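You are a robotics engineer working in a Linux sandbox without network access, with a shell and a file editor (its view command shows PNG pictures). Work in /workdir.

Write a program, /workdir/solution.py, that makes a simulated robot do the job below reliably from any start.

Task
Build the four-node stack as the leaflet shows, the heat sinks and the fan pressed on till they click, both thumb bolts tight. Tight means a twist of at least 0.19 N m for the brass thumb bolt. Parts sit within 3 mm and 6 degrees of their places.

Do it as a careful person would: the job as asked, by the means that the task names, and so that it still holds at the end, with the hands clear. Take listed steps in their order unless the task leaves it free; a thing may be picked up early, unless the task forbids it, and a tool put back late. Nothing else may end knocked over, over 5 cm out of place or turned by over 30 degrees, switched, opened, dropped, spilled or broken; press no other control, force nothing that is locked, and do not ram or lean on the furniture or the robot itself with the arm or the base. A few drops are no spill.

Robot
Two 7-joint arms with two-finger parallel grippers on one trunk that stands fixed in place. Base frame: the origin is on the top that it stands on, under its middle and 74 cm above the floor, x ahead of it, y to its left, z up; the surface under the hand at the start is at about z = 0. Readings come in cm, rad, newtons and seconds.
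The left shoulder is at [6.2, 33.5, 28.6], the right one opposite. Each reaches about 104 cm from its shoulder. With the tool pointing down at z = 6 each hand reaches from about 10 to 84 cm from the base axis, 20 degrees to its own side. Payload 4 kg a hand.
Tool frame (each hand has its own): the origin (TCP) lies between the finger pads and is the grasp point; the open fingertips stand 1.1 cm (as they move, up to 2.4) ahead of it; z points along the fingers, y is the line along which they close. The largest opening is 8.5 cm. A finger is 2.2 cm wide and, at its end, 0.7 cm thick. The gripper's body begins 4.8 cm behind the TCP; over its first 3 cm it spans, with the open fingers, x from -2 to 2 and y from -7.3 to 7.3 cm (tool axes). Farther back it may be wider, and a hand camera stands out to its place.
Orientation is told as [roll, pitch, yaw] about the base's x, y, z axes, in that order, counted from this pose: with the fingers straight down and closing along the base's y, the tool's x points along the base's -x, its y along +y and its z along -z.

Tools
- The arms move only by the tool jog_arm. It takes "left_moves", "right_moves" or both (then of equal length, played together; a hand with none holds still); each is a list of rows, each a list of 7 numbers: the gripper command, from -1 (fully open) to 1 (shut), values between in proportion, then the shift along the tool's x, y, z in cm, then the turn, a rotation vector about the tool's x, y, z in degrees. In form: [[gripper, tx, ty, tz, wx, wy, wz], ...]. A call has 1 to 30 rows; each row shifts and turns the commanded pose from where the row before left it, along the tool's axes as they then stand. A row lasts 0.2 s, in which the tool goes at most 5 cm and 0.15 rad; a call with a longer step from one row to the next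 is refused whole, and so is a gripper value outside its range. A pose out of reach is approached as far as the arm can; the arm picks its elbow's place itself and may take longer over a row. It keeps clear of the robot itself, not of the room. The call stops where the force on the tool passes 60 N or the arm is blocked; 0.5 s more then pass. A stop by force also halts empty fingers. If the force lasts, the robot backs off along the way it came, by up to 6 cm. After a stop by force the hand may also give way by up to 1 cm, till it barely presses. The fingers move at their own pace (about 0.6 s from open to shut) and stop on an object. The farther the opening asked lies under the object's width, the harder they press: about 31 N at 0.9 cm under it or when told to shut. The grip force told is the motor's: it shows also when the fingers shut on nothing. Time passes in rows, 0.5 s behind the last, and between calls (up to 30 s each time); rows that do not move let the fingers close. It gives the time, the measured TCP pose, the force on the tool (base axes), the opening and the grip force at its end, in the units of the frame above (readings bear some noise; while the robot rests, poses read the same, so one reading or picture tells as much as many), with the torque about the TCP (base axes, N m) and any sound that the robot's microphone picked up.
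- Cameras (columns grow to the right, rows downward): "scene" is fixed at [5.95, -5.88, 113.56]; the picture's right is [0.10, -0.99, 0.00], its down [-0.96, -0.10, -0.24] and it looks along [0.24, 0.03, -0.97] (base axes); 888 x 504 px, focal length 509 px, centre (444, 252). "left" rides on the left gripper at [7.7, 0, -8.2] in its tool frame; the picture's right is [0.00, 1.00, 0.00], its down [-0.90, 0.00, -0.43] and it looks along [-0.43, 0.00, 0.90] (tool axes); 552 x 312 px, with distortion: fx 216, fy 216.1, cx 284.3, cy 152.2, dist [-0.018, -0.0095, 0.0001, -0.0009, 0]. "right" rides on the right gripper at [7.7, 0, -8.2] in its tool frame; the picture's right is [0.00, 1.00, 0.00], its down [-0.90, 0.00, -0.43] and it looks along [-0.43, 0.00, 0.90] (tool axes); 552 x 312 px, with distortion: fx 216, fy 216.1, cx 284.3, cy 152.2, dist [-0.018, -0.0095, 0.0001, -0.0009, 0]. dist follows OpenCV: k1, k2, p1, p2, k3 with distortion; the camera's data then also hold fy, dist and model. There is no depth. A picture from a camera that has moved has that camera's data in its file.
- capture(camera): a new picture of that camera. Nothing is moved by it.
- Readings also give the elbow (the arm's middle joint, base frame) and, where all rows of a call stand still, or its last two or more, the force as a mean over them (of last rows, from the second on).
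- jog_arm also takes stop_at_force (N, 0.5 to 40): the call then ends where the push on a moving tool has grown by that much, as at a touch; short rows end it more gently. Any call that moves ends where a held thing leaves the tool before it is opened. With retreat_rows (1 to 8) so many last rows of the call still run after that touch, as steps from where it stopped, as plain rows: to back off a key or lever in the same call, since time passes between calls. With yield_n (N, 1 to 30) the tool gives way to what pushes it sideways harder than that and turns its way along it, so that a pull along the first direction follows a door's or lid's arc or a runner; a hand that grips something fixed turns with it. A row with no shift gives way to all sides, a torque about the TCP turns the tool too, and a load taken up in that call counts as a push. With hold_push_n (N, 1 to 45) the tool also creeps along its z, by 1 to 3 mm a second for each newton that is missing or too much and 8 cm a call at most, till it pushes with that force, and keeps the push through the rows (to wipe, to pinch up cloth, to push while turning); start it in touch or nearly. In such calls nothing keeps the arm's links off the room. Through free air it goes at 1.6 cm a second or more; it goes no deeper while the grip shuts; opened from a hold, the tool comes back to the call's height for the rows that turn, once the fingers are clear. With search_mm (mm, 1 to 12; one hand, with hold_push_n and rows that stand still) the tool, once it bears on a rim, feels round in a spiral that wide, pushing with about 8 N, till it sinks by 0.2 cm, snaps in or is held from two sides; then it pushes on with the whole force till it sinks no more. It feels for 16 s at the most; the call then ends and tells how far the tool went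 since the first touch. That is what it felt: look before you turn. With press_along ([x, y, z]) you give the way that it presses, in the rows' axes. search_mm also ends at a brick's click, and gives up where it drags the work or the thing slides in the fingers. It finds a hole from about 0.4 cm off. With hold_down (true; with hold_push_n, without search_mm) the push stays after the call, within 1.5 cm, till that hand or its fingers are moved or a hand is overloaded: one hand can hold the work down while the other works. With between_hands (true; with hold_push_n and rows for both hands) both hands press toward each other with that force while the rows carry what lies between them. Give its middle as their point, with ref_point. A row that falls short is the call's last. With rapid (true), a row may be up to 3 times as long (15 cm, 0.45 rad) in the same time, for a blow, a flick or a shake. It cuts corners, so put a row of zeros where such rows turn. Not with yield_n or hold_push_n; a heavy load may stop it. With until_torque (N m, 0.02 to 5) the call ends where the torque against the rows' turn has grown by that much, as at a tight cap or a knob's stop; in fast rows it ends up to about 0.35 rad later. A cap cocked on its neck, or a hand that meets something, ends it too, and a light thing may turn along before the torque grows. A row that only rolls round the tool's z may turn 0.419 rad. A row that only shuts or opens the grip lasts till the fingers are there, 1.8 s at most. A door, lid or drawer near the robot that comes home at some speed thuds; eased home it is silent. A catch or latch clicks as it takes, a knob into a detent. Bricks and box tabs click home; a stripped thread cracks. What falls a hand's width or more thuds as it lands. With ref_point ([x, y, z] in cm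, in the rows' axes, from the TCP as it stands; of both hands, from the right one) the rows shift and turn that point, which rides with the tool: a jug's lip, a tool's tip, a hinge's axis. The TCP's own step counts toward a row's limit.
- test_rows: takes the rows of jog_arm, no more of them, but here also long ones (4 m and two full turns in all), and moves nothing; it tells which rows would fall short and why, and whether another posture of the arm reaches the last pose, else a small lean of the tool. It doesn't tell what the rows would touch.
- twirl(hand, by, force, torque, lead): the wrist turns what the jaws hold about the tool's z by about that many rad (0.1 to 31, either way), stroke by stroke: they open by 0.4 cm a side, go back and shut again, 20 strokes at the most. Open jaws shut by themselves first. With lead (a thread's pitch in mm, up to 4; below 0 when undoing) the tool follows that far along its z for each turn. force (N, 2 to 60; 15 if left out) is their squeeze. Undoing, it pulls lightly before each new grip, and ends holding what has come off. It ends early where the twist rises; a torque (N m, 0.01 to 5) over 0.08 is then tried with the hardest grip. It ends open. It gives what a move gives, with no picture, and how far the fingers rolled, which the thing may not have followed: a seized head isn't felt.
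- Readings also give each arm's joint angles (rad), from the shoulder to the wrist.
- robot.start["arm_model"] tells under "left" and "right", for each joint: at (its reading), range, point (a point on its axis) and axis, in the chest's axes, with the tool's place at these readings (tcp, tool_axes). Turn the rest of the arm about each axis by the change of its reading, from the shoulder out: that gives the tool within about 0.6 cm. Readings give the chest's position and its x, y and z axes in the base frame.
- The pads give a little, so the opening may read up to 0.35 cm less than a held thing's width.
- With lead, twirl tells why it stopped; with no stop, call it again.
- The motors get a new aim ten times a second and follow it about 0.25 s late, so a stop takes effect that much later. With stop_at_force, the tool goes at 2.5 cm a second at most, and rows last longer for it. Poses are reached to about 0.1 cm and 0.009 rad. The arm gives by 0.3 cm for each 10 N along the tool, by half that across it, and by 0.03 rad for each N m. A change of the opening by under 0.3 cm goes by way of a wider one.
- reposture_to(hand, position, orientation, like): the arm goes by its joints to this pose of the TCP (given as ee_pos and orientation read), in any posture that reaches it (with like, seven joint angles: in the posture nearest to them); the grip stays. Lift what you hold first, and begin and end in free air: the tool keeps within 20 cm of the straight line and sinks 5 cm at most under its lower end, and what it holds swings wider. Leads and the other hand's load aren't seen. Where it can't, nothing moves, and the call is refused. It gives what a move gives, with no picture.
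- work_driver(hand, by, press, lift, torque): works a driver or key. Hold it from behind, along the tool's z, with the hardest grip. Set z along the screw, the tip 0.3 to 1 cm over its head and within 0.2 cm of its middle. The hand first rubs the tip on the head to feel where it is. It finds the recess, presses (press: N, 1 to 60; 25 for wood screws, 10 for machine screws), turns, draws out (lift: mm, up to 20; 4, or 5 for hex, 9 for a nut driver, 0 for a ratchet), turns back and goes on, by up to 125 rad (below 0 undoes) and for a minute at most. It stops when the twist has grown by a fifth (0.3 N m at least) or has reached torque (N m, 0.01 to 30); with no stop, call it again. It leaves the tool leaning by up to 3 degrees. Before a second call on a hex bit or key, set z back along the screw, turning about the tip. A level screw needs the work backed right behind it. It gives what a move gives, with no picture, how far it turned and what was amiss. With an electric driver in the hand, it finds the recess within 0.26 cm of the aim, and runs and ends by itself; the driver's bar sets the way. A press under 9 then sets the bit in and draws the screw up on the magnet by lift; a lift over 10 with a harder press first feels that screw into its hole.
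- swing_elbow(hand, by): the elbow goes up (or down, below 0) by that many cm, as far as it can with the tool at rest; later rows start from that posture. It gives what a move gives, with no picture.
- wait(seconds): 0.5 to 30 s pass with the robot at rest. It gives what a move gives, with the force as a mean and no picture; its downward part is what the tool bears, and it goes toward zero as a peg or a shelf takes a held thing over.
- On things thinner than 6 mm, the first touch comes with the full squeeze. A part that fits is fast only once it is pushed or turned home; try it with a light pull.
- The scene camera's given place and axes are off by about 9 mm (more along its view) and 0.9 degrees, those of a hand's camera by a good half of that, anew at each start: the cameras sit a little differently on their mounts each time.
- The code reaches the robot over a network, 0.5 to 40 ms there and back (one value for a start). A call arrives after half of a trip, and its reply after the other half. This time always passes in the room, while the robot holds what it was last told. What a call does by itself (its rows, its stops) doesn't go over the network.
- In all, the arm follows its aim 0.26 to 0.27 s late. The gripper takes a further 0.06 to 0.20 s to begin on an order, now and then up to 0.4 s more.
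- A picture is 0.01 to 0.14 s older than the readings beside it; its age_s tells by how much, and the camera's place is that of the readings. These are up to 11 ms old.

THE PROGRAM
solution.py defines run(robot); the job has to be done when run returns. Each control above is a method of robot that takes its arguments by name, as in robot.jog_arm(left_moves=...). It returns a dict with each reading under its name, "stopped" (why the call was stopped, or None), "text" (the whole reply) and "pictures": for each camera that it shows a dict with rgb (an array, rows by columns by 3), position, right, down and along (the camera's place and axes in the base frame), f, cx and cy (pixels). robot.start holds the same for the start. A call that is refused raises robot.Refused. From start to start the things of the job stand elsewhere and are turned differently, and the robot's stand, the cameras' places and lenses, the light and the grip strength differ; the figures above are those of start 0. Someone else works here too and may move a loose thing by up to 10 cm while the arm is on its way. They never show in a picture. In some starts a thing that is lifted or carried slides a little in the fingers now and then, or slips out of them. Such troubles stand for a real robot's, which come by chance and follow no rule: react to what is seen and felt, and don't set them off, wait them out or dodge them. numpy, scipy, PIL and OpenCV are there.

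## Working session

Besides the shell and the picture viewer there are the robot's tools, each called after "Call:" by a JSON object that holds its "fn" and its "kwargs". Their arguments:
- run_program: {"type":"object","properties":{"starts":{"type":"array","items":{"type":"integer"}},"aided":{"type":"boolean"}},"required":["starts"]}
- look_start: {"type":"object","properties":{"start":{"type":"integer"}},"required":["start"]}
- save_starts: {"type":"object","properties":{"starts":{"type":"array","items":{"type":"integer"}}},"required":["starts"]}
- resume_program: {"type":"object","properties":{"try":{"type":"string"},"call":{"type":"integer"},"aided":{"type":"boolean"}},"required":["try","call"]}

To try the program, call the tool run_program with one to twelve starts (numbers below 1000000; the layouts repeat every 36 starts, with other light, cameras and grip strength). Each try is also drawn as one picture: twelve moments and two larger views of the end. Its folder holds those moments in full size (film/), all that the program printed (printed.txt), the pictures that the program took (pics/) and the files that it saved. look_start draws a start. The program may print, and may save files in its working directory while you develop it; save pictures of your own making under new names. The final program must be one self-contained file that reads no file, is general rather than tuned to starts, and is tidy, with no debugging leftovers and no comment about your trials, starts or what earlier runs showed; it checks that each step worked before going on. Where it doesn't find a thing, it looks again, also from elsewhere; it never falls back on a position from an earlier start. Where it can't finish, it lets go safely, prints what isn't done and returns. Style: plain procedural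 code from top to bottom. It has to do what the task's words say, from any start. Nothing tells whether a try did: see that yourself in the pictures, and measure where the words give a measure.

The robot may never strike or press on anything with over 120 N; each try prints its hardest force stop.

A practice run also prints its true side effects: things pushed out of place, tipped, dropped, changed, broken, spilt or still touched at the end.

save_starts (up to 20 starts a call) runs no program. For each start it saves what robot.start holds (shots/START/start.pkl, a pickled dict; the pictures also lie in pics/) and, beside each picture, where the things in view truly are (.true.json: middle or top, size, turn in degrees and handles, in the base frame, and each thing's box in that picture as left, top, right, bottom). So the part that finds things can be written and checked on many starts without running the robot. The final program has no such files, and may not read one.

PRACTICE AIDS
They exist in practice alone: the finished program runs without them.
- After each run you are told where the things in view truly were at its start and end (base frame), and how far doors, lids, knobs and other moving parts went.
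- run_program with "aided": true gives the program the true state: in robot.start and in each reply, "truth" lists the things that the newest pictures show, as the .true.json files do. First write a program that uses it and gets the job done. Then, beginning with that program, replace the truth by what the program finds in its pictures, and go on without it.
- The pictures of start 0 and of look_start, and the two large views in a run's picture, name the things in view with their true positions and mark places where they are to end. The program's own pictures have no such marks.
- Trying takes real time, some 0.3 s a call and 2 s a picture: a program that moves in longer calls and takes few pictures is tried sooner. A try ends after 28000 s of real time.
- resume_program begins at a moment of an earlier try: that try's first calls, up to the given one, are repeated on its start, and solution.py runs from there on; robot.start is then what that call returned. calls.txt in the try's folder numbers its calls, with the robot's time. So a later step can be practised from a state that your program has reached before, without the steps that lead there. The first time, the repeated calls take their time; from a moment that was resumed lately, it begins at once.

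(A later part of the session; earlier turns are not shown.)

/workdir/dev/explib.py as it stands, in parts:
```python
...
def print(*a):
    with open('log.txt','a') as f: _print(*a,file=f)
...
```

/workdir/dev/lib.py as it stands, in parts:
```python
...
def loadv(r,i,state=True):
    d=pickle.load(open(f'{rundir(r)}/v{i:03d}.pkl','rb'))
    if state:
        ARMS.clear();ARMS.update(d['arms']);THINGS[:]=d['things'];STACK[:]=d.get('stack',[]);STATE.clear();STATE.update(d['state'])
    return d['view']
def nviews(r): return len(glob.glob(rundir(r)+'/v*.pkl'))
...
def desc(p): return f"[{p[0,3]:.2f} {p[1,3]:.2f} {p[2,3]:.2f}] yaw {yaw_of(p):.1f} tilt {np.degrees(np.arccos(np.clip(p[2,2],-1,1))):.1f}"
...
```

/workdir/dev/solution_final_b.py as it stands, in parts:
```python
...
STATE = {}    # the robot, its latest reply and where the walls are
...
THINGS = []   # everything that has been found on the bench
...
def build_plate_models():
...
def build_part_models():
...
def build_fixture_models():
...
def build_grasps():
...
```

```bash
cd /workdir && cat src/80_job.py src/00_head.py src/25_things.py
```

```text
# ---------------------------------------------------------------- the bolts

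RUNNING_TORQUE = 0.1
FINAL_TORQUES = (0.3, 0.27, 0.245, 0.225, 0.21)   # N m, less each time the knob slips; the task asks for at least 0.19


def make_room():
    """Shoves the bare base, as little as will do, from a place where no hand could turn one of the bolts."""
    first = STACK[0]["pose"]
    for _ in range(6):
        cost = stroke_cost(STACK[0])
        LOG("ROOM", cost, distance(STACK[0]["pose"], first))  #DEV
        if cost < 14:
            return
        plan = cheapest(plan_push(STACK[0], (1.5, 2.25, 3, 4.5),
                                  lambda base: stroke_cost(base) + 8 * max(distance(base["pose"], first) - 4.5, 0)))
        LOG("ROOM", plan["cost"], plan.get("stroke"))  #DEV
        if "thing" not in plan or plan["cost"] >= cost:
            return
        if not push(plan):
            MISSES.append(plan["tool"])
        find_stack()


def turn_down(hand, start, angle):
    """Turns a knob stroke by stroke, held lightly while it runs free; tells whether it twice bore a final torque."""
    turned, firm, holds, slips = 0.0, False, 0, 0
    whole_thread = 360 * THREAD_LENGTH / THREAD_PITCH
    for _ in range(150):
        move_line(hand, start, 3.5)
        set_opening(hand, 0 if firm else KNOB_WIDTH - 0.4)
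        stroke, pace, torque = (40, 0.6, FINAL_TORQUES[min(slips, 4)]) if firm else (angle, 3.5, RUNNING_TORQUE)
        move_line(hand, start @ turn(2, stroke) @ shift(0, 0, THREAD_PITCH * stroke / 360), pace, until_torque=torque)
        resisted = stopped_by("torque")
        turned += np.degrees(step_between(start, tool_pose(hand))[5])
        LOG("stroke", round(turned), firm, resisted, reading(hand, "ft_force"), reading(hand, "ft_torque")[2], reading(hand, "finger_force"))  #DEV
        start = shift(*np.clip(0.004 * reading(hand, "ft_force"), -0.03, 0.03) * [1, 1, 0]) @ start
        holds = holds + 1 if firm and resisted else 0
        slips = slips if resisted else (slips + 1) * firm
        firm = resisted or turned > 1.15 * whole_thread
        set_opening(hand, KNOB_WIDTH + 1.0)
        if holds == 2 or turned > 1.4 * whole_thread:
            break
    move_line(hand, start, 3.5)
    return holds == 2


def knob_offset(bolt, hole, view):
    """How far a bolt's knob is seen from where it sits when screwed home, as a shift."""
    spread = np.array([0.05, 0.05, 0.15, 1e-5, 1e-5, 1e-5])
    fits = [fit("bolt", shift(0, 0, rise) @ hole, [view], screens_for(bolt), spread, rounds=(10, 1))
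            for rise in (0, THREAD_LENGTH)]
    LOG("knob", *[((pose - hole)[:3, 3] * 10, round(score, 2)) for pose, score in fits])  #DEV
    return (max(fits, key=lambda entry: entry[1])[0] - hole)[:3, 3]


def tighten(bolt):
    """Screws a bolt that stands in its hole down to the final torque; tells whether it is then tight and home."""
    home = inverse(top_plate()["pose"]) @ shift(0, 0, -THREAD_LENGTH) @ bolt["pose"]
    for _ in range(3):
        plans = plan_strokes(top_plate()["pose"] @ home, standing(bolt))
        if not plans:
            return False
        plan = min(plans, key=lambda one: one["cost"] + np.sum(miss_costs(one["tool"])))
        hand = plan["hand"]
        LOG("TIGHTEN", hand, plan["angle"], plan["cost"], plan["posture"])  #DEV
        MISSES.append(plan["tool"])
        set_opening(hand, KNOB_WIDTH + 1.0)
        view = take_view(hand) if travel(hand, plan["posture"]) else None
        roof = check_plate(view) if view else None
        if roof is None:
            find_stack()
            continue
        start = plan["tool"].copy()
        start[:2, 3] = (roof @ home)[:2, 3] + knob_offset(bolt, roof @ home, view)[:2]
        move_line(hand, lifted(start, 3.0))
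        tight = move_line(hand, start, 0.5, stop_at_force=5) and turn_down(hand, start, plan["angle"])
        move_line(hand, lifted(start, 4.0), 1.0)
        view = take_view(hand)
        roof = check_plate(view)
        if tight and roof is not None and knob_offset(bolt, roof @ home, view)[2] < 0.6 * THREAD_LENGTH:
            return True
    return False


# ---------------------------------------------------------------- the job

def build(undone):
    """Works through the list of steps and strikes out each one that is done."""
    first_survey()
    for _ in range(2):
        if not of_kind("base"):
            search_bench("base")
    if not of_kind("base"):
        return
    STACK.extend(of_kind("base"))
    STACK[0]["seated"] = True
    for thing in standing(*STACK):
        if thing["kind"] in ORDER and not thing["sure"]:
            find_again(thing)
    make_room()
    for kind in ORDER:
        if not install(kind):
            return
        undone.remove(f"fit the {kind}")
    for bolt in [thing for thing in STACK if thing["kind"] == "bolt"]:
        if tighten(bolt):
            undone.remove("tighten a bolt")


def run(robot):
    for collection in (STATE, ARMS, THINGS, STACK, MISSES):
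        collection.clear()
    STATE.update(robot=robot, reply=robot.start, clicked=False)
    for hand in HANDS:
        learn_arm(hand)
    build_plate_models()
    build_part_models()
    build_fixture_models()
    build_grasps()
    undone = [f"fit the {kind}" for kind in ORDER] + ["tighten a bolt"] * 2
    try:
        build(undone)
    except (robot.Refused, ArithmeticError, LookupError, ValueError) as error:
        print("Could not go on:", repr(error))
        LOG("CRASH", __import__("traceback").format_exc())  #DEV
    for hand in sorted(HANDS, key=parked):
        if ARMS[hand]["load"]:
            set_aside(hand)
        park(hand)
    print("Not done: " + ", ".join(undone) if undone else "The stack is built and both bolts are tight.")
    LOG("RESULT", undone)  #DEV
"""Builds the four-node stack: per deck a board, a drive and a heat sink, then roof, fan and bolts.

Lengths are in cm and poses are 4 x 4 matrices in the base frame. A part's own frame has x to
its right, y to its back and its origin in the middle of its underside.
"""
from itertools import product

import cv2
import numpy as np
from scipy.optimize import least_squares
from scipy.sparse.csgraph import dijkstra
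from scipy.spatial.transform import Rotation

HANDS = ("left", "right")
TOOL_DOWN = np.diag([-1.0, 1.0, -1.0])

STATE = {}    # the robot, its latest reply and where the walls are
ARMS = {}     # per hand: kinematics, commanded pose, opening, camera mount and load
MODELS = {}   # per kind of thing: its shape and what it looks like
THINGS = []   # everything that has been found on the bench
STACK = []    # the base and the parts seated on it so far
MISSES = []   # the tool poses of grasps and pushes that came to nothing
RANDOM = np.random.default_rng(0)


# ---------------------------------------------------------------- where the things are and where they go

def middle(kind, pose):
    return apply(pose, MODELS[kind]["hull"][-1, :3])


def twins(kind, pose):
    """All poses in which a thing looks the same as in this one."""
    return [pose @ turn(2, yaw) for yaw in range(0, 360, MODELS[kind]["period"])]


def same_pose(kind, first, second, apart, degrees):
    near = np.linalg.norm(middle(kind, first) - middle(kind, second)) < apart
    return near and alike(twins(kind, first), second, np.inf, degrees).any()


def overlaps(kind, pose, solids, depth):
    return clearance(placed(MODELS[kind]["solids"], pose), solids, 0.0)[0] < -depth


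def laid(kind, rotation):
    """The pose in which a turned thing just touches the bench, with its middle over the origin."""
    solids = placed(MODELS[kind]["hull" if kind == "bolt" else "solids"], rotation)[0]
    return shift(*-middle(kind, rotation)[:2], (extents(solids)[:, 2] - solids[:, 2]).max()) @ rotation


def heights_of(kind, pose):
    """How high the lowest and the highest point of a thing lie."""
    hull = placed(MODELS[kind]["hull"], pose)[0]
    return (hull[:, 2] - extents(hull)[:, 2]).min(), (hull[:, 2] + extents(hull)[:, 2]).max()


def thing_solids(things, shape="hull"):
    return np.vstack([np.zeros((0, 16))] + [placed(MODELS[t["kind"]][shape], t["pose"])[0] for t in things])


def of_kind(kind):
    return [thing for thing in THINGS if thing["kind"] == kind]


def standing(*apart):
    """The things that no hand holds, apart from those named."""
    apart += tuple(arm["load"] for arm in ARMS.values())
    return [thing for thing in THINGS if not any(thing is one for one in apart)]


def top_plate():
    return next(thing for thing in STACK[::-1] if thing["kind"] in (*DECKS, "base", "roof"))


def seat_of(kind):
    """The seated part on which the next part of a kind goes, and its pose on that part."""
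    deck = next((thing for thing in STACK[::-1] if thing["kind"] in DECKS), STACK[0])
    latest = {thing["kind"]: thing for thing in STACK}
    if kind == "board":
        return deck, shift(0, -1.7, 0.8)
    if kind == "drive":
        return deck, shift(0, 3.9, 0.3)
    if kind == "heat sink":
        return latest["board"], shift(-1.2, 0, 0.34)
    if kind == "fan":
        return latest["roof"], shift(0, 0, 0.3)
    if kind == "bolt":
        first_taken = "bolt" in latest and step_between(latest["roof"]["pose"], latest["bolt"]["pose"])[0] < 0
        return latest["roof"], shift(*BOLT_HOLES[int(first_taken)], 1.0 - ROD_LENGTH + THREAD_LENGTH)
    return deck, shift(0, 0, BASE_HEIGHT if deck is STACK[0] else DECK_HEIGHT)


def seat_pose(kind):
    support, offset = seat_of(kind)
    return support["pose"] @ offset
```

```bash
cd /workdir && ls runs | tail -30; ls runs/036*389* | head -30; cat runs/036*389*/printed.txt; cat dev/lib.py; ls dev
```

```text
031_start313
031_start319
031_start322
032_start324
032_start333
032_start334
032_start336
032_start341
032_start345
032_start347
032_start348
032_start351
032_start355
032_start358
032_start394
033_start336
034_start336
035_start347
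036_start360
036_start362
036_start365
036_start368
036_start370
036_start375
036_start379
036_start381
036_start386
036_start389
036_start392
036_start430
calls.txt
film
film.png
pics
printed.txt
solution.py
Not done: fit the heat sink, fit the roof, fit the fan, fit the bolt, fit the bolt, tighten a bolt, tighten a bolt
import glob,pickle,json,sys,time,os
for _f in sorted(glob.glob('/workdir/src/*.py')): exec(compile(open(_f).read(),_f,'exec'))
np.set_printoptions(precision=2,suppress=True,linewidth=220)
def LOG(*a): pass
class Fake: pass
def start_of(s):
    r=Fake();r.start=pickle.load(open(f'/workdir/shots/{s}/start.pkl','rb'));STATE.clear();THINGS.clear();STATE.update(robot=r,reply=r.start)
    for h in HANDS: learn_arm(h)
    return [make_view(h,r.start['pictures'][h]) for h in HANDS]
def truth(s):
    T={}
    for c in ['scene','left','right']:
        for t in json.load(open(f'/workdir/shots/{s%36}/pics/000_{c}.true.json'))['things']: T[(t['name'],tuple(t['centre']))]=t
    return list(T.values())
def rundir(r):
    a,_,b=str(r).partition('_'); return sorted(glob.glob(f'/workdir/runs/{int(a):03d}_start'+(b or '*')))[0]
def loadv(r,i,state=True):
    d=pickle.load(open(f'{rundir(r)}/v{i:03d}.pkl','rb'))
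    if state:
        ARMS.clear();ARMS.update(d['arms']);THINGS[:]=d['things'];STACK[:]=d.get('stack',[]);STATE.clear();STATE.update(d['state'])
    return d['view']
def nviews(r): return len(glob.glob(rundir(r)+'/v*.pkl'))
def save(n,im): cv2.imwrite('/workdir/viz/'+n,im[...,::-1] if im.ndim==3 else im)
def tile(ims,n):
    ims=list(ims)
    while len(ims)%n: ims.append(ims[0]*0)
    return np.vstack([np.hstack(ims[i:i+n]) for i in range(0,len(ims),n)])
def survey_of(r,n=18):
    f=f'/tmp/sv_{r}.pkl'
    if not os.path.exists(f):
        V=[loadv(r,i) for i in range(min(n,nviews(r)))]; THINGS.clear()
        for h in HANDS: ARMS[h]['mount']=np.eye(4); calibrate_by_features(h,V)
        find_walls(V); pickle.dump((V,ARMS,STATE),open(f,'wb'))
    V,a,s=pickle.load(open(f,'rb')); ARMS.clear();ARMS.update(a);STATE.clear();STATE.update(s);THINGS.clear(); return V
def mosaic(V,z,x0,x1,y0,y1,res=.1,p=6):
    X,Y=np.meshgrid(np.arange(x1,x0,-res),np.arange(y1,y0,-res),indexing='ij');P=np.dstack([X,Y,X*0+z]);acc=0;W=1e-12
    for v in V:
        px=project(v,P);w=(sample(open_pixels(v),px,cv2.INTER_NEAREST)*(30/np.linalg.norm(P-camera_pose(v)[:3,3],axis=2))**p)[...,None]
        acc=acc+w*sample(v['rgb'],px);W=W+w
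    return (acc/W).astype(np.uint8)
def yaw_of(p): return np.degrees(np.arctan2(p[1,0],p[0,0]))
def desc(p): return f"[{p[0,3]:.2f} {p[1,3]:.2f} {p[2,3]:.2f}] yaw {yaw_of(p):.1f} tilt {np.degrees(np.arccos(np.clip(p[2,2],-1,1))):.1f}"
def overlay(v,things,z=2,crop=None):
    im=cv2.resize(v['rgb'],None,fx=z,fy=z,interpolation=cv2.INTER_CUBIC); S=thing_solids(things,'solids')
    for t in things:
        if 'edges' not in MODELS[t['kind']]: continue
        e=MODELS[t['kind']]['edges'];p=apply(t['pose'],e[:,:3]);p+=e[:,6:]*unit(np.cross(e[:,3:6]@t['pose'][:3,:3].T,p-camera_pose(v)[:3,3]))
        for q in (project(v,p[in_sight(v,p,S)])+.5)*z-.5: cv2.circle(im,(int(q[0]*16),int(q[1]*16)),10 if z<3 else 16,(255,0,255) if 'red' not in t['kind'] and t['kind']!='mat' else (0,255,255),-1,cv2.LINE_AA,4)
    if crop is not None:
        c=project(v,np.array(crop[0],float))*z;r=crop[1]; im=cv2.warpAffine(im,np.float32([[1,0,int(r-c[0])],[0,1,int(r-c[1])]]),(2*r,2*r))
    return im
DESC=desc
NAMES={'stack base':'base','node board':'board','silver drive':'drive','white roof':'roof','black heat sink':'heat sink'}
def check(s):
    out=[]
    for t in truth(s):
        k=NAMES.get(t['name'],t['name']); c=[u for u in THINGS if u['kind']==k]
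        if k not in MODELS: continue
        if not c: out.append(f'MISSING {k}');continue
        u=min(c,key=lambda u:np.linalg.norm(middle(k,u['pose'])-t['centre']));d=np.linalg.norm(middle(k,u['pose'])-t['centre']);per=MODELS[k]['period']
        dy=abs((yaw_of(u['pose'])-t['yaw']+per/2)%per-per/2);dt=abs(np.degrees(np.arccos(min(u['pose'][2,2],1)))-t['tilt'])
        if d>.25 or dy>(6 if k=='heat sink' else 2.5) or dt>3: out.append(f"BAD {k} {t['centre']} yaw {t['yaw']} tilt {t['tilt']}: d {d:.2f} dyaw {dy:.1f} dtilt {dt:.1f} sc {u['score']:.2f}")
    return out
def world(r):
    V=survey_of(r);a,s,T=pickle.load(open(f'/workdir/dev/world_{r.split("_")[1]}.pkl','rb'));ARMS.update(a);THINGS[:]=T
    for v in V: v.pop('open',0)
    STATE['side wall']-=0.4*(STATE['side wall']%.25==0)
    return V
def strip(V,p,things=(),n=7,z=4,r=110):
    p=np.array(p,float);W=nearest_views(V,p,n);ims=[overlay(v,list(things),z,(p,r)) for v in W];return np.hstack(ims+[np.zeros((2*r,2*r,3),np.uint8)]*(n-len(ims)))
def by_calls(r,c):
    for i in range(nviews(r)):
        if pickle.load(open(f'{rundir(r)}/v{i:03d}.pkl','rb'))['calls']>=c: return loadv(r,i)
def vs(r,a,b):
    """views taken between two call numbers; state as of the last"""
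    import re
    ids=[int(m[2]) for m in (re.match(r'\[(\d+) .*view (\d+)',l) for l in open(rundir(r)+'/log.txt')) if m and a<=int(m[1])<=b]
    return [loadv(r,i) for i in ids]
again.py
again2.py
all.sh
audit.py
ba.py
build.sh
c.sh
drop.py
drv.py
drv2.py
drv3.py
drv4.py
drv5.py
drvset.py
e1.py
e2.py
e3.py
e4.py
e5.py
e6.py
e7.py
e8.py
e9.py
explib.py
fake.py
final.sh
fitdims.py
geo.py
hard.py
kin.py
l.sh
lane.py
leaf.py
lib.py
m.sh
meas.py
par.sh
plan.py
redo.py
res.py
resume.py
room.py
route.py
seatdrv.py
seatdrv2.py
shove.py
solution_024.py
solution_final_a.py
solution_final_b.py
stock.py
sub.py
summ.py
summ2.py
surveys.txt
surveys_old.txt
trace.py
tumble.py
world_0.pkl
world_1.pkl
world_10.pkl
world_11.pkl
world_12.pkl
world_13.pkl
world_14.pkl
world_15.pkl
world_16.pkl
world_17.pkl
world_18.pkl
world_19.pkl
world_2.pkl
world_20.pkl
world_21.pkl
world_22.pkl
world_23.pkl
world_24.pkl
world_25.pkl
world_26.pkl
world_27.pkl
world_28.pkl
world_29.pkl
world_3.pkl
world_30.pkl
world_31.pkl
world_32.pkl
world_33.pkl
world_34.pkl
world_35.pkl
world_4.pkl
world_5.pkl
world_6.pkl
world_7.pkl
world_8.pkl
world_9.pkl
```

```bash
cd /workdir && cat src/20_models.py | sed -n 120,180p; cat src/30_arm.py
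```

```text
def build_plate_models():
    blocks = block(0, 0, 14, 12.8, 0, BASE_HEIGHT, "grey") + corner_pins(BASE_HEIGHT, "grey")
    add_model("base", blocks, 360, [ring(x, y, BASE_HEIGHT, 0.33) for x, y in BOLT_HOLES])
    add_stripe("base", 1.6, -5.7, BASE_HEIGHT, "print")

    for kind in DECKS:
        paint = kind.split()[0]
        blocks = block(0, 0, 12, 10.4, 0, 0.3, paint)
        blocks += corner_posts(DECK_HEIGHT, paint) + corner_pins(DECK_HEIGHT, paint)
        blocks += block(0, 3.9, 7.8, 1.8, 0.3, 1.2, paint) + block(0, 3.9, 7.15, 1.25, 0.3, 1.2)
        for x in (-2.4, -0.8, 0.8):
            blocks += block(x, -1.7, 0.8, 3.2, 0, 0.3)
        add_model(kind, blocks, 360)

    blocks = block(0, 0, 12, 10.4, 0, 0.3, "white") + corner_posts(1.0, "white")
    blocks += block(0, 0, 5.68, 5.68, 0.3, 1.1, "white") + block(0, 0, 5.15, 5.15, 0.3, 1.1)
    add_model("roof", blocks + block(0, 0, 4.2, 4.2, 0, 0.3), 360)
    add_stripe("roof", 1.6, -4.25, 0.3, "print")


def build_part_models():
    blocks = block(0, 0, 8.5, 5.6, 0, 0.16, "green") + block(-0.95, 2.4, 4.9, 0.5, 0.16, 0.4, "label")
    blocks += block(-1.2, 0, 3.34, 2.74, 0.16, 0.58, "label") + block(-1.2, 0, 2.92, 2.32, 0.16, 0.58)
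    for x, y, length, width, top in ((-1.2, 0, 2.4, 1.8, 0.34), (3.4, -1.82, 1.9, 1.46, 1.66),
                                     (3.4, -0.03, 1.9, 1.45, 1.66), (3.4, 1.86, 1.9, 1.58, 1.51),
                                     (-2.8, -2.45, 0.78, 0.63, 0.42), (-1.2, -2.45, 0.78, 0.63, 0.42)):
        blocks += block(x, y, length, width, 0.16, top, "metal")
    add_model("board", blocks, 360, [ring(x, y, 0.16, 0.17) for x in (-3.85, 1.95) for y in (-2.4, 2.4)])

    add_model("drive", block(0, 0, 7, 1.1, 0, 2.2, "metal") + block(0, 0, 4.4, 1.1, 0.6, 1.62, "black"), 180)
    add_stripe("drive", 3.2, 0, 2.2, "grey")
    bevels = MODELS["drive"]["edges"]
    bevels[bevels[:, 2] > 2.19, :2] *= [0.986, 0.91]

    add_model("heat sink", block(0, 0, 2.8, 2.2, 0, 1.3, "black"), 180)
    fins = MODELS["heat sink"]["edges"]
    fins[:, :2] *= 1 - fins[:, 2:3] * [0.015, 0.045]

    add_model("fan", block(0, 0, 5, 5, 0, 2, "black"), 90, [ring(0, 0, 2, 0.97)])
    label = np.linalg.norm(MODELS["fan"]["faces"][:, :3] - [0, 0, 2], axis=1) < 0.95
    MODELS["fan"]["faces"][label, 3] = PAINTS.index("white")

    blocks = block(0, 0, 0.36, 0.36, 0, KNOB_BOTTOM, "metal") + block(0, 0, 1.68, 1.68, KNOB_BOTTOM, KNOB_TOP, "brass")
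    add_model("bolt", blocks, 30, [ring(0, 0, KNOB_TOP, 1.22), ring(0, 0, KNOB_BOTTOM, 1.22),
                                   outline(1.22, KNOB_BOTTOM, KNOB_TOP), outline(0.27, 0, ROD_LENGTH)], square=False)
    blocks = block(0, 0, 0.6, 0.6, 0, KNOB_BOTTOM) + block(0, 0, KNOB_WIDTH, KNOB_WIDTH, KNOB_BOTTOM, KNOB_TOP)
    MODELS["bolt"]["hull"] = solids_of(blocks)


def build_fixture_models():
    ridges = [block(0, y, 16, 1.2, 0.6, 1.6, "pink") for y in (-8.8, -3.4, 3.4, 8.8)]
    add_model("mat", sum(ridges, block(0, 0, 16, 21.5, 0, 0.6, "pink")), 180)
    slots = [block(0, y, 7.25, 1.35, 0.5, 1.3) for y in RACK_SLOTS]
    add_model("rack", sum(slots, block(0, 0, 8.8, 15.6, 0, 1.3, "wood")), 180)
    add_model("holder", block(0, 0, 9, 3.6, 0, 4.45, "grey"), 180)
    add_model("leaflet", block(0.1, 0, 0.2, 42, 0, 30, "print"), 360)
    add_model("clutter", block(0, 0, 3, 3, 0, 4, "grey"), 90)


# ---------------------------------------------------------------- the arms

def call(name, **arguments):
    """Runs a control of the robot, keeps its readings and notes when a part is heard to click home."""
    STATE["reply"] = getattr(STATE["robot"], name)(**arguments)
    STATE["clicked"] |= "snap" in STATE["reply"]["text"].partition("heard")[2]
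    return STATE["reply"]


def reading(hand, name):
    return np.array(STATE["reply"][f"{hand}_{name}"], float)


def stopped_by(cause):
    return cause in (STATE["reply"].get("stopped") or "")


def tool_pose(hand):
    rotation = Rotation.from_euler("xyz", reading(hand, "orientation")).as_matrix()
    return pose_of(reading(hand, "ee_pos"), rotation @ TOOL_DOWN)


def other(hand):
    return HANDS[hand == "left"]


def learn_arm(hand):
    """Turns the given arm model back to its zero posture, in which the arm points straight up."""
    start = STATE["robot"].start
    model = start["arm_model"][hand]
    points, axes = np.array(model["point"] + [model["tcp"]]), unit(np.array(model["axis"]))
    tool = np.array(model["tool_axes"]).T
    for i in range(6, -1, -1):
        back = Rotation.from_rotvec(-axes[i] * model["at"][i]).as_matrix()
        points[i + 1:] = points[i] + (points[i + 1:] - points[i]) @ back.T
        axes[i + 1:] = axes[i + 1:] @ back.T
        tool = back @ tool
    ARMS[hand] = {"points": points + start["chest position"], "signs": np.sign(axes.sum(axis=1)),
                  "tool": np.round(tool), "limits": np.array(model["range"])[:, 1], "aim": tool_pose(hand),
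                  "grip": -1.0, "load": None, "mount": np.eye(4), "offsets": []}


def link_poses(hand, joints):
    """Poses of the seven links and of the tool, for each row of joint angles."""
    arm = ARMS[hand]
    angles = np.reshape(joints, (-1, 7)) * arm["signs"]
    poses = np.tile(np.eye(4), (len(angles), 8, 1, 1))
    rotation, position = np.eye(3), arm["points"][0]
    for i in range(7):
        rotation = rotation @ turns(1 if i % 2 else 2, angles[:, i])
        poses[:, i, :3, :3], poses[:, i, :3, 3] = rotation, position
        position = position + rotation @ (arm["points"][i + 1] - arm["points"][i])
    poses[:, 7, :3, :3], poses[:, 7, :3, 3] = rotation @ arm["tool"], position
    return poses


def solve_joints(hand, poses, swing):
    """Joint angles for each tool pose with the third joint at `swing`, and whether they are usable."""
    arm = ARMS[hand]
    points, poses = arm["points"], np.reshape(poses, (-1, 4, 4))
    upper, fore = points[3, 2] - points[1, 2], points[5, 2] - points[3, 2]
    out, back = points[2, 1] - points[0, 1], points[5, 1] - points[2, 1]
    wrist = poses[:, :3, 3] - poses[:, :3, 2] * (points[7, 2] - points[5, 2]) - [*points[0, :2], points[1, 2]]
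    third = np.full(len(poses), float(swing))
    a, b = 2 * upper * fore, 2 * out * fore * np.sin(swing)
    rest = (wrist ** 2).sum(axis=1) - upper ** 2 - fore ** 2 - out ** 2 - back ** 2 - 2 * out * back * np.cos(swing)
    fourth = np.arctan2(b, a) + np.arccos(np.clip(rest / np.hypot(a, b), -1, 1))
    local = np.c_[fore * np.sin(fourth), back + 0 * fourth, fore * np.cos(fourth)] @ turns(2, swing).T + [0, out, upper]
    ahead = np.sqrt(np.maximum(wrist[:, 0] ** 2 + wrist[:, 1] ** 2 - local[:, 1] ** 2, 0))
    first = np.arctan2(wrist[:, 1], wrist[:, 0]) - np.arctan2(local[:, 1], ahead)
    second = np.arctan2(ahead, wrist[:, 2]) - np.arctan2(local[:, 0], local[:, 2])
    forearm = turns(2, first) @ turns(1, second) @ turns(2, third) @ turns(1, fourth)
    bend = forearm.transpose(0, 2, 1) @ poses[:, :3, :3] @ arm["tool"].T
    side = np.where(abs(np.arctan2(bend[:, 1, 2], bend[:, 0, 2])) < 2.3, 1, -1)
    joints = np.c_[first, second, third, fourth, np.arctan2(side * bend[:, 1, 2], side * bend[:, 0, 2]),
                   side * np.arccos(np.clip(bend[:, 2, 2], -1, 1)),
                   np.arctan2(side * bend[:, 2, 1], -side * bend[:, 2, 0])] * arm["signs"]
    usable = (abs(joints) < arm["limits"] - [0.3, 0.2, 0.2, 0.05, 0.2, 0.06, 0.15]).all(axis=1)
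    return joints, usable & (fourth > 0.35) & (ahead > 8) & (abs(joints[:, 5]) > 0.2)


def finger_reach(opening):
    """How far the fingertips stand ahead of the TCP at this opening."""
    return np.sqrt(5.75 ** 2 - (opening / 2 - 0.55) ** 2) - 3.32


def finger_solids(narrow, wide):
    """The room that the two fingers take between two openings, in the tool frame."""
    tip = max(finger_reach(narrow), finger_reach(wide))
    boxes = [[-1.1, narrow / 2, tip - 1.4, 1.1, wide / 2 + 0.8, tip],
             [-1.1, narrow / 2, tip - 3.7, 1.1, wide / 2 + 1.05, tip - 1.4]]
    return np.vstack([solids_of(boxes), solids_of(boxes, turn(2, 180))])


def bar(start, end, half):
    """A link of a finger between two pivots (y, z), `half` cm thick to either side."""
    dy, dz = np.subtract(end, start)
    pose = shift(0, *start) @ turn(0, np.degrees(np.arctan2(dz, dy)))
    return solids_of([[0.3 - half, -0.3, -0.4, half - 0.3, np.hypot(dy, dz) + 0.3, 0.4]], pose, 0.35)


def gripper_solids(opening):
    """The palm and the links that carry the fingers, in the tool frame."""
    tip, side, crank = finger_reach(opening), opening / 2, 0.7 - 0.095 * opening
    knuckle = (3.06 + 3.17 * np.cos(crank), 3.17 * np.sin(crank) - 8.35)
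    heel, root = (side + 2.57, tip - 5.1), (side + 0.75, tip - 4.45)
    links = np.vstack([bar((3.06, -8.35), knuckle, 1.45), bar(knuckle, heel, 1.45), bar(heel, root, 1.45),
                       bar((1.32, -7.75), root, 2)])
    return np.vstack([links, placed(links, turn(2, 180))[0], solids_of([[-2.1, -4.3, -10.5, 2.1, 4.3, -6.3]])])


def hand_solids(opening):
    """The gripper without its fingers, with cameras and wrist, in the tool frame."""
    boxes = [[-5.8, -2, -12, -3, 2, -8.3], [6.4, -2.1, -11.5, 10, 2.1, -8.0], [3, -1, -12.6, 7, 1, -10.2],
             [3, -4.6, -17, 7.7, 4.6, -13.6]]
    return np.vstack([gripper_solids(opening), solids_of(boxes), solids_of([[0, 0, -31, 0, 0, -11.5]], radius=3.9)])


def link_solids(poses):
    """Upper arm, elbow, forearm and wrist as capsules, for each set of link poses."""
    capsules = ((2, [0, 0, -3, 0, 0, 21], 5.5), (3, [0, -3, 0, 0, 3, 0], 4.8),
                (4, [0, 0, -21, 0, 0, 6], 4.8), (5, [0, -2.5, 0, 0, 2.5, 0], 3.9))
    return np.hstack([placed(solids_of([box], radius=radius), poses[:, link]) for link, box, radius in capsules])


def robot_solids(hand, with_other=True):
    """What this arm has to avoid of the robot: the columns, the mast and the other arm."""
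    solids = [solids_of([[-10, -4.5, 0, 5, 4.5, 13]]), solids_of([[-9, 0, 0, -1, 0, 100]], radius=2.5)]
    for arm in ARMS.values():
        x, y, top = *arm["points"][0, :2], arm["points"][1, 2]
        solids += [solids_of([[x, y, 0, x, y, top]], radius=4.8), solids_of([[x, y, top - 4, x, y, top]], radius=7)]
    if with_other:
        poses = link_poses(other(hand), reading(other(hand), "joint angles"))
        tool = np.vstack([hand_solids(8.5), finger_solids(0, 8.5)])
        solids += [link_solids(poses)[0], placed(tool, poses[:, 7])[0]]
    solids = np.vstack(solids)
    solids[:, 15] += 1.0
    return solids


def wall_solids():
    """The two walls, and the room that other jobs may take farther along the bench."""
    side, back = STATE["side wall"], STATE["back wall"]
    return solids_of([[-60, side - 30, -9, 120, side, 150], [back, -150, -9, back + 30, 150, 150],
                      [44, side + 100, -9, 120, 150, 30], [16, side + 100, -9, 120, 150, 12]])


def bench_solids(top=0.0):
    return solids_of([[-9, -150, -9, 120, 150, top]])


def travel_clearance(hand, joints, with_other=True):
    """The free space around the arm, its hand and its load, for each row of joint angles."""
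    load, opening = ARMS[hand]["load"], float(reading(hand, "opening"))
    tool = [hand_solids(opening), finger_solids(opening, opening)]
    if load:
        tool.append(placed(MODELS[load["kind"]]["hull"], load["in hand"])[0])
    poses = link_poses(hand, joints)
    links = link_solids(poses)
    links[..., 15] += 0.5
    room = np.vstack([wall_solids(), bench_solids(), thing_solids(standing()), robot_solids(hand, with_other)])
    return clearance(np.hstack([links, placed(np.vstack(tool), poses[:, 7])]), room)


def postures(hand, *lines):
    """For lists of tool poses, postures that reach all of a line with the links clear, and which exist."""
    room = np.vstack([wall_solids(), robot_solids(hand, False),
                      thing_solids([thing for thing in THINGS if "leaflet" in thing["kind"]])])
    lines = np.reshape(lines, (len(lines), -1, 4, 4))
    best, found = np.zeros(lines.shape[:2] + (7,)), np.zeros(lines.shape[1], bool)
    for swing in (0, 0.3, -0.3, 0.6, -0.6):
        wanted = np.flatnonzero(~found)
        joints, usable = map(np.array, zip(*[solve_joints(hand, poses[wanted], swing) for poses in lines]))
        good = usable.all(axis=0) & (abs(joints - joints[0]).max(axis=(0, 2)) < 0.9)
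        for row in joints:
            good[good] = clearance(link_solids(link_poses(hand, row[good])), room) > 1.2
        best[:, wanted[good]] = joints[:, good]
        found[wanted[good]] = True
    return best, found


def sweep(hand, start, end):
    """Postures along a move by the joints, about 2 cm apart at the hand."""
    ends = link_poses(hand, [start, end])[:, 7]
    count = 3 + int(distance(*ends) / 2 + abs(end - start).max() * 7)
    return np.linspace(start, end, count)


def find_route(hand, start, goal, spare, margin):
    """The shortest chain of joint moves, through raised and `spare` random postures, that keeps a margin; or None."""
    ends = link_poses(hand, [start, goal])[:, 7]
    nodes = [start, goal]
    for joints, pose in zip((start, goal), ends):
        raised = [shift(0, 0, rise) @ pose for rise in (3, 7, 12, 18, 26)]
        raised += [pose @ shift(0, 0, -back) for back in (6, 14)]
        for size in RANDOM.random(spare):
            away = RANDOM.uniform([-18, -18, 0], [12, 18, 28])
            turned = pose @ nudge(np.r_[0, 0, 0, RANDOM.normal(0, [0.3 * size, 0.3 * size, 0.7])])
            raised += [shift(*away * part) @ turned for part in (1, 0.15 * size, [0.15 * size, 0.15 * size, 1])]
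        found, usable = solve_joints(hand, raised, joints[2] * ARMS[hand]["signs"][2])
        nodes += list(found[usable])
    nodes += [np.r_[node[:6], roll] for node in nodes[:16] for roll in (start[6], goal[6])]
    nodes = np.array(nodes)
    free = travel_clearance(hand, nodes)
    keep = np.r_[True, True, free[2:] > min(1.5, free[:2].min())]
    nodes, free = nodes[keep], np.minimum(free[keep] - 0.25, margin)
    change = abs(nodes[:, None] - nodes)
    cost = change.max(axis=2) + 0.3 * change[..., :6].sum(axis=2) + 0.3
    checked = set()
    for _ in range(60 + 25 * spare):
        before = dijkstra(cost, indices=0, return_predecessors=True)[1]
        if before[1] < 0:
            break
        route = [1]
        while route[0]:
            route.insert(0, before[route[0]])
        for a, b in zip(route, route[1:]):
            if (a, b) not in checked:
                checked.add((a, b))
                path = sweep(hand, nodes[a], nodes[b])
                steps = np.arange(len(path))
                needed = np.minimum(np.minimum(free[a] + 0.1 * steps, free[b] + 0.1 * steps[::-1]), margin)
                if (travel_clearance(hand, path) < needed).any():
                    cost[a, b] = cost[b, a] = np.inf
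                    break
        else:
            return nodes[route]
    return None


def jog(hand, rows, **options):
    rows = [[ARMS[hand]["grip"], *map(float, row)] for row in rows]
    return call("jog_arm", **{f"{hand}_moves": rows}, **options)


def move_line(hand, goal, pace=2.0, **options):
    """Moves the tool straight to a pose, `pace` cm a row; tells whether it went all the way."""
    arm = ARMS[hand]
    start, step = arm["aim"], step_between(arm["aim"], goal)
    count = int(np.clip(np.ceil(max(np.linalg.norm(step[:3]), 25 * np.linalg.norm(step[3:])) / pace), 1, 30))
    rows = [np.r_[Rotation.from_rotvec(-step[3:] * i / count).apply(step[:3]), np.degrees(step[3:])] / count
            for i in range(count)]
    reply = jog(hand, rows, **options)
    short = bool(reply["stopped"]) or "out of reach" in reply["text"]
    done = step_between(start, tool_pose(hand))[:3] @ step[:3] / max(step[:3] @ step[:3], 1e-9)
    arm["aim"] = start @ nudge(step * np.clip(done, 0, 1)) if short else goal
    if "now the measured one" in reply["text"]:
        arm["aim"] = tool_pose(hand)
    return not short


def set_opening(hand, opening):
    ARMS[hand]["grip"] = float(np.clip(1 - opening / 4.25, -1, 1))
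    jog(hand, np.zeros((1, 6)))
    return float(reading(hand, "opening"))


def load_lost(hand):
    """Whether fingers that should hold a thing are closer together than any part is wide."""
    return bool(ARMS[hand]["load"]) and reading(hand, "opening") < 0.7


def reposture(hand, start, end):
    """One move by the joints, in halves where the tool would stray from a straight line; tells whether it arrived."""
    path = link_poses(hand, sweep(hand, start, end))[:, 7]
    points = path[:, :3, 3]
    bulge = np.linalg.norm(points - np.linspace(points[0], points[-1], len(points)), axis=1).max()
    if bulge < 10 and points[:, 2].min() > points[[0, -1], 2].min() - 3:
        orientation = Rotation.from_matrix(path[-1, :3, :3] @ TOOL_DOWN).as_euler("xyz")
        try:
            reply = call("reposture_to", hand=hand, position=points[-1].tolist(), orientation=orientation.tolist(),
                         like=end.tolist())
            arrived = not (reply["stopped"] or load_lost(hand)) and distance(tool_pose(hand), path[-1]) < 1
            ARMS[hand]["aim"] = path[-1] if arrived else tool_pose(hand)
            return arrived
        except STATE["robot"].Refused:
            if abs(end - start).max() < 0.15:
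                return move_line(hand, path[-1])
    return reposture(hand, start, (start + end) / 2) and reposture(hand, (start + end) / 2, end)


def follow_route(hand, goal):
    """Moves the arm to a posture around everything known; tells whether it got there."""
    for spare, margin in ((0, 1.8), (12, 1.8), (12, 0.9), (40, 0.3)):
        start = reading(hand, "joint angles")
        if abs(goal - start).max() < 0.01:
            return True
        route = find_route(hand, start, goal, spare, margin)
        if route is None:
            continue
        for last, onward in zip(route, route[1:]):
            if not reposture(hand, last, onward):
                break
        else:
            return True
        if load_lost(hand):
            break
        if stopped_by("force") or stopped_by("blocked"):
            reposture(hand, reading(hand, "joint angles"), last)
            break
    return False


def parked(hand):
    return tool_pose(hand)[2, 3] > 55


def park(hand):
    """Folds an arm up above its own column, turned away from the work as far as the wall allows."""
    if parked(hand):
        return
    outward = 1 if hand == "left" else -1
    roll = reading(hand, "joint angles")[6]
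    options = np.array([[outward * bearing * ARMS[hand]["signs"][0], -0.25, 0, 1.05, 0, 1.9, last]
                        for last in (roll, 0) for bearing in (0.3, 0, -0.2)])
    follow_route(hand, options[np.argmax(travel_clearance(hand, options))])


def travel(hand, goal):
    park(other(hand))
    return follow_route(hand, goal)
```

```bash
cd /workdir && cat dev/drop.py; ls runs/036_start389/pics | tail -150 | tr '\n' ' '; python - <<'E'
exec(open('/workdir/dev/lib.py').read()); build_plate_models();build_part_models();build_fixture_models();build_grasps()
n=nviews('30_281');print(n)
loadv('30_281',n-25)
for t in THINGS: print(t['kind'],desc(t['pose']),t['seated'])
print(STATE['side wall'],STATE['back wall'])
E
```

```text
# dev only: lets go of loads on purpose to exercise the recovery
_CAP=4200
_rp=reposture; _DR=np.random.default_rng(); _dropped=set()
def reposture(hand,start,end):
    l=ARMS[hand]['load']
    if l and id(l) not in _dropped and not load_lost(hand) and _DR.random()<{'bolt':.2,'fan':.2,'roof':.15,'drive':.09,'heat sink':.1}.get(l['kind'],.06):
        _dropped.add(id(l)); _rp(hand,start,start+(end-start)*_DR.uniform(.15,.9))
        LOG('NOTE DROP',l['kind'],DESC(tool_pose(hand)@l['in hand']))
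        set_opening(hand,l['width']+1); set_opening(hand,0); return False
    return _rp(hand,start,end)
734_right.json 734_right.png 737_right.json 737_right.png 740_right.json 740_right.png 746_left.json 746_left.png 760_left.json 760_left.png 763_left.json 763_left.png 766_left.json 766_left.png 769_left.json 769_left.png 772_left.json 772_left.png 775_left.json 775_left.png 778_left.json 778_left.png 781_left.json 781_left.png 784_left.json 784_left.png 792_right.json 792_right.png 801_right.json 801_right.png 804_right.json 804_right.png 808_right.json 808_right.png 811_right.json 811_right.png 815_right.json 815_right.png 818_right.json 818_right.png 822_right.json 822_right.png 825_right.json 825_right.png 828_right.json 828_right.png 831_right.json 831_right.png 834_right.json 834_right.png 837_right.json 837_right.png 841_right.json 841_right.png 846_left.json 846_left.png 849_left.json 849_left.png 852_left.json 852_left.png 855_left.json 855_left.png 858_left.json 858_left.png 861_left.json 861_left.png 864_left.json 864_left.png 867_left.json 867_left.png 871_left.json 871_left.png 875_left.json 875_left.png 878_left.json 878_left.png 881_left.json 881_left.png 884_left.json 884_left.png 887_left.json 887_left.png 891_left.json 891_left.png 894_left.json 894_left.png 897_left.json 897_left.png 900_left.json 900_left.png 903_left.json 903_left.png 906_left.json 906_left.png 909_left.json 909_left.png 912_left.json 912_left.png 915_left.json 915_left.png 918_left.json 918_left.png 922_left.json 922_left.png 925_left.json 925_left.png 928_left.json 928_left.png 931_left.json 931_left.png 934_left.json 934_left.png 937_left.json 937_left.png 940_left.json 940_left.png 943_left.json 943_left.png 948_right.json 948_right.png 951_right.json 951_right.png 954_right.json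 954_right.png 959_right.json 959_right.png 965_right.json 965_right.png 968_right.json 968_right.png 971_right.json 971_right.png 974_right.json 974_right.png 978_right.json 978_right.png 981_right.json 981_right.png 984_right.json 984_right.png 987_right.json 987_right.png 990_right.json 990_right.png 993_right.json 993_right.png 996_right.json 996_right.png 999_right.json 999_right.png 108
leaflet [53.76 -9.81 0.55] yaw -1.1 tilt 30.0 False
leaflet [54.22 56.28 0.69] yaw 1.8 tilt 31.1 False
blue deck [28.67 -6.01 1.40] yaw -90.1 tilt 0.0 True
green deck [28.67 -6.01 4.20] yaw -90.1 tilt 0.0 True
yellow deck [28.67 -6.01 7.00] yaw -90.1 tilt 0.0 True
red deck [28.67 -6.01 9.80] yaw -90.1 tilt 0.0 True
roof [44.67 -4.44 -0.00] yaw -91.9 tilt 0.0 False
fan [66.82 23.91 -0.00] yaw 4.0 tilt 0.0 False
base [28.67 -6.01 -0.00] yaw -90.1 tilt 0.0 True
mat [26.67 -29.08 -0.00] yaw 175.2 tilt 0.0 False
rack [46.18 -21.47 -0.00] yaw 0.1 tilt 0.0 False
board [26.97 -6.01 2.20] yaw -90.1 tilt 0.0 True
board [26.97 -6.01 7.80] yaw -90.1 tilt 0.0 True
board [26.97 -6.01 5.00] yaw -90.1 tilt 0.0 True
clutter [30.38 35.48 0.00] yaw 0.0 tilt 0.0 False
clutter [30.38 38.48 0.00] yaw 0.0 tilt 0.0 False
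clutter [30.38 41.48 0.00] yaw 0.0 tilt 0.0 False
clutter [33.38 35.48 0.00] yaw 0.0 tilt 0.0 False
clutter [33.38 38.48 0.00] yaw 0.0 tilt 0.0 False
clutter [33.38 41.48 0.00] yaw 0.0 tilt 0.0 False
clutter [36.38 35.48 0.00] yaw 0.0 tilt 0.0 False
clutter [36.38 38.48 0.00] yaw 0.0 tilt 0.0 False
clutter [36.38 41.48 0.00] yaw 0.0 tilt 0.0 False
clutter [36.38 44.48 0.00] yaw 0.0 tilt 0.0 False
clutter [39.38 35.48 0.00] yaw 0.0 tilt 0.0 False
clutter [39.38 38.48 0.00] yaw 0.0 tilt 0.0 False
clutter [39.38 41.48 0.00] yaw 0.0 tilt 0.0 False
clutter [39.38 44.48 0.00] yaw 0.0 tilt 0.0 False
clutter [42.38 35.48 0.00] yaw 0.0 tilt 0.0 False
clutter [42.38 38.48 0.00] yaw 0.0 tilt 0.0 False
clutter [42.38 41.48 0.00] yaw 0.0 tilt 0.0 False
bolt [54.71 -41.87 0.50] yaw 0.0 tilt 0.3 False
bolt [54.26 -36.72 0.52] yaw 0.0 tilt 1.0 False
heat sink [26.97 -4.81 2.54] yaw -90.1 tilt 0.0 True
drive [32.57 -6.02 4.50] yaw -90.1 tilt 0.0 True
drive [32.57 -6.02 1.70] yaw -90.1 tilt 0.0 True
drive [32.57 -6.02 10.10] yaw -90.1 tilt 0.0 True
drive [32.57 -6.02 7.30] yaw -90.1 tilt 0.0 True
holder [54.52 -39.31 0.00] yaw 94.8 tilt 0.0 False
heat sink [26.97 -4.81 5.34] yaw -90.1 tilt 0.0 True
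heat sink [26.97 -4.81 8.14] yaw -90.1 tilt 0.0 True
board [26.97 -6.01 10.60] yaw -90.1 tilt 0.0 True
-49.9 74.75
```

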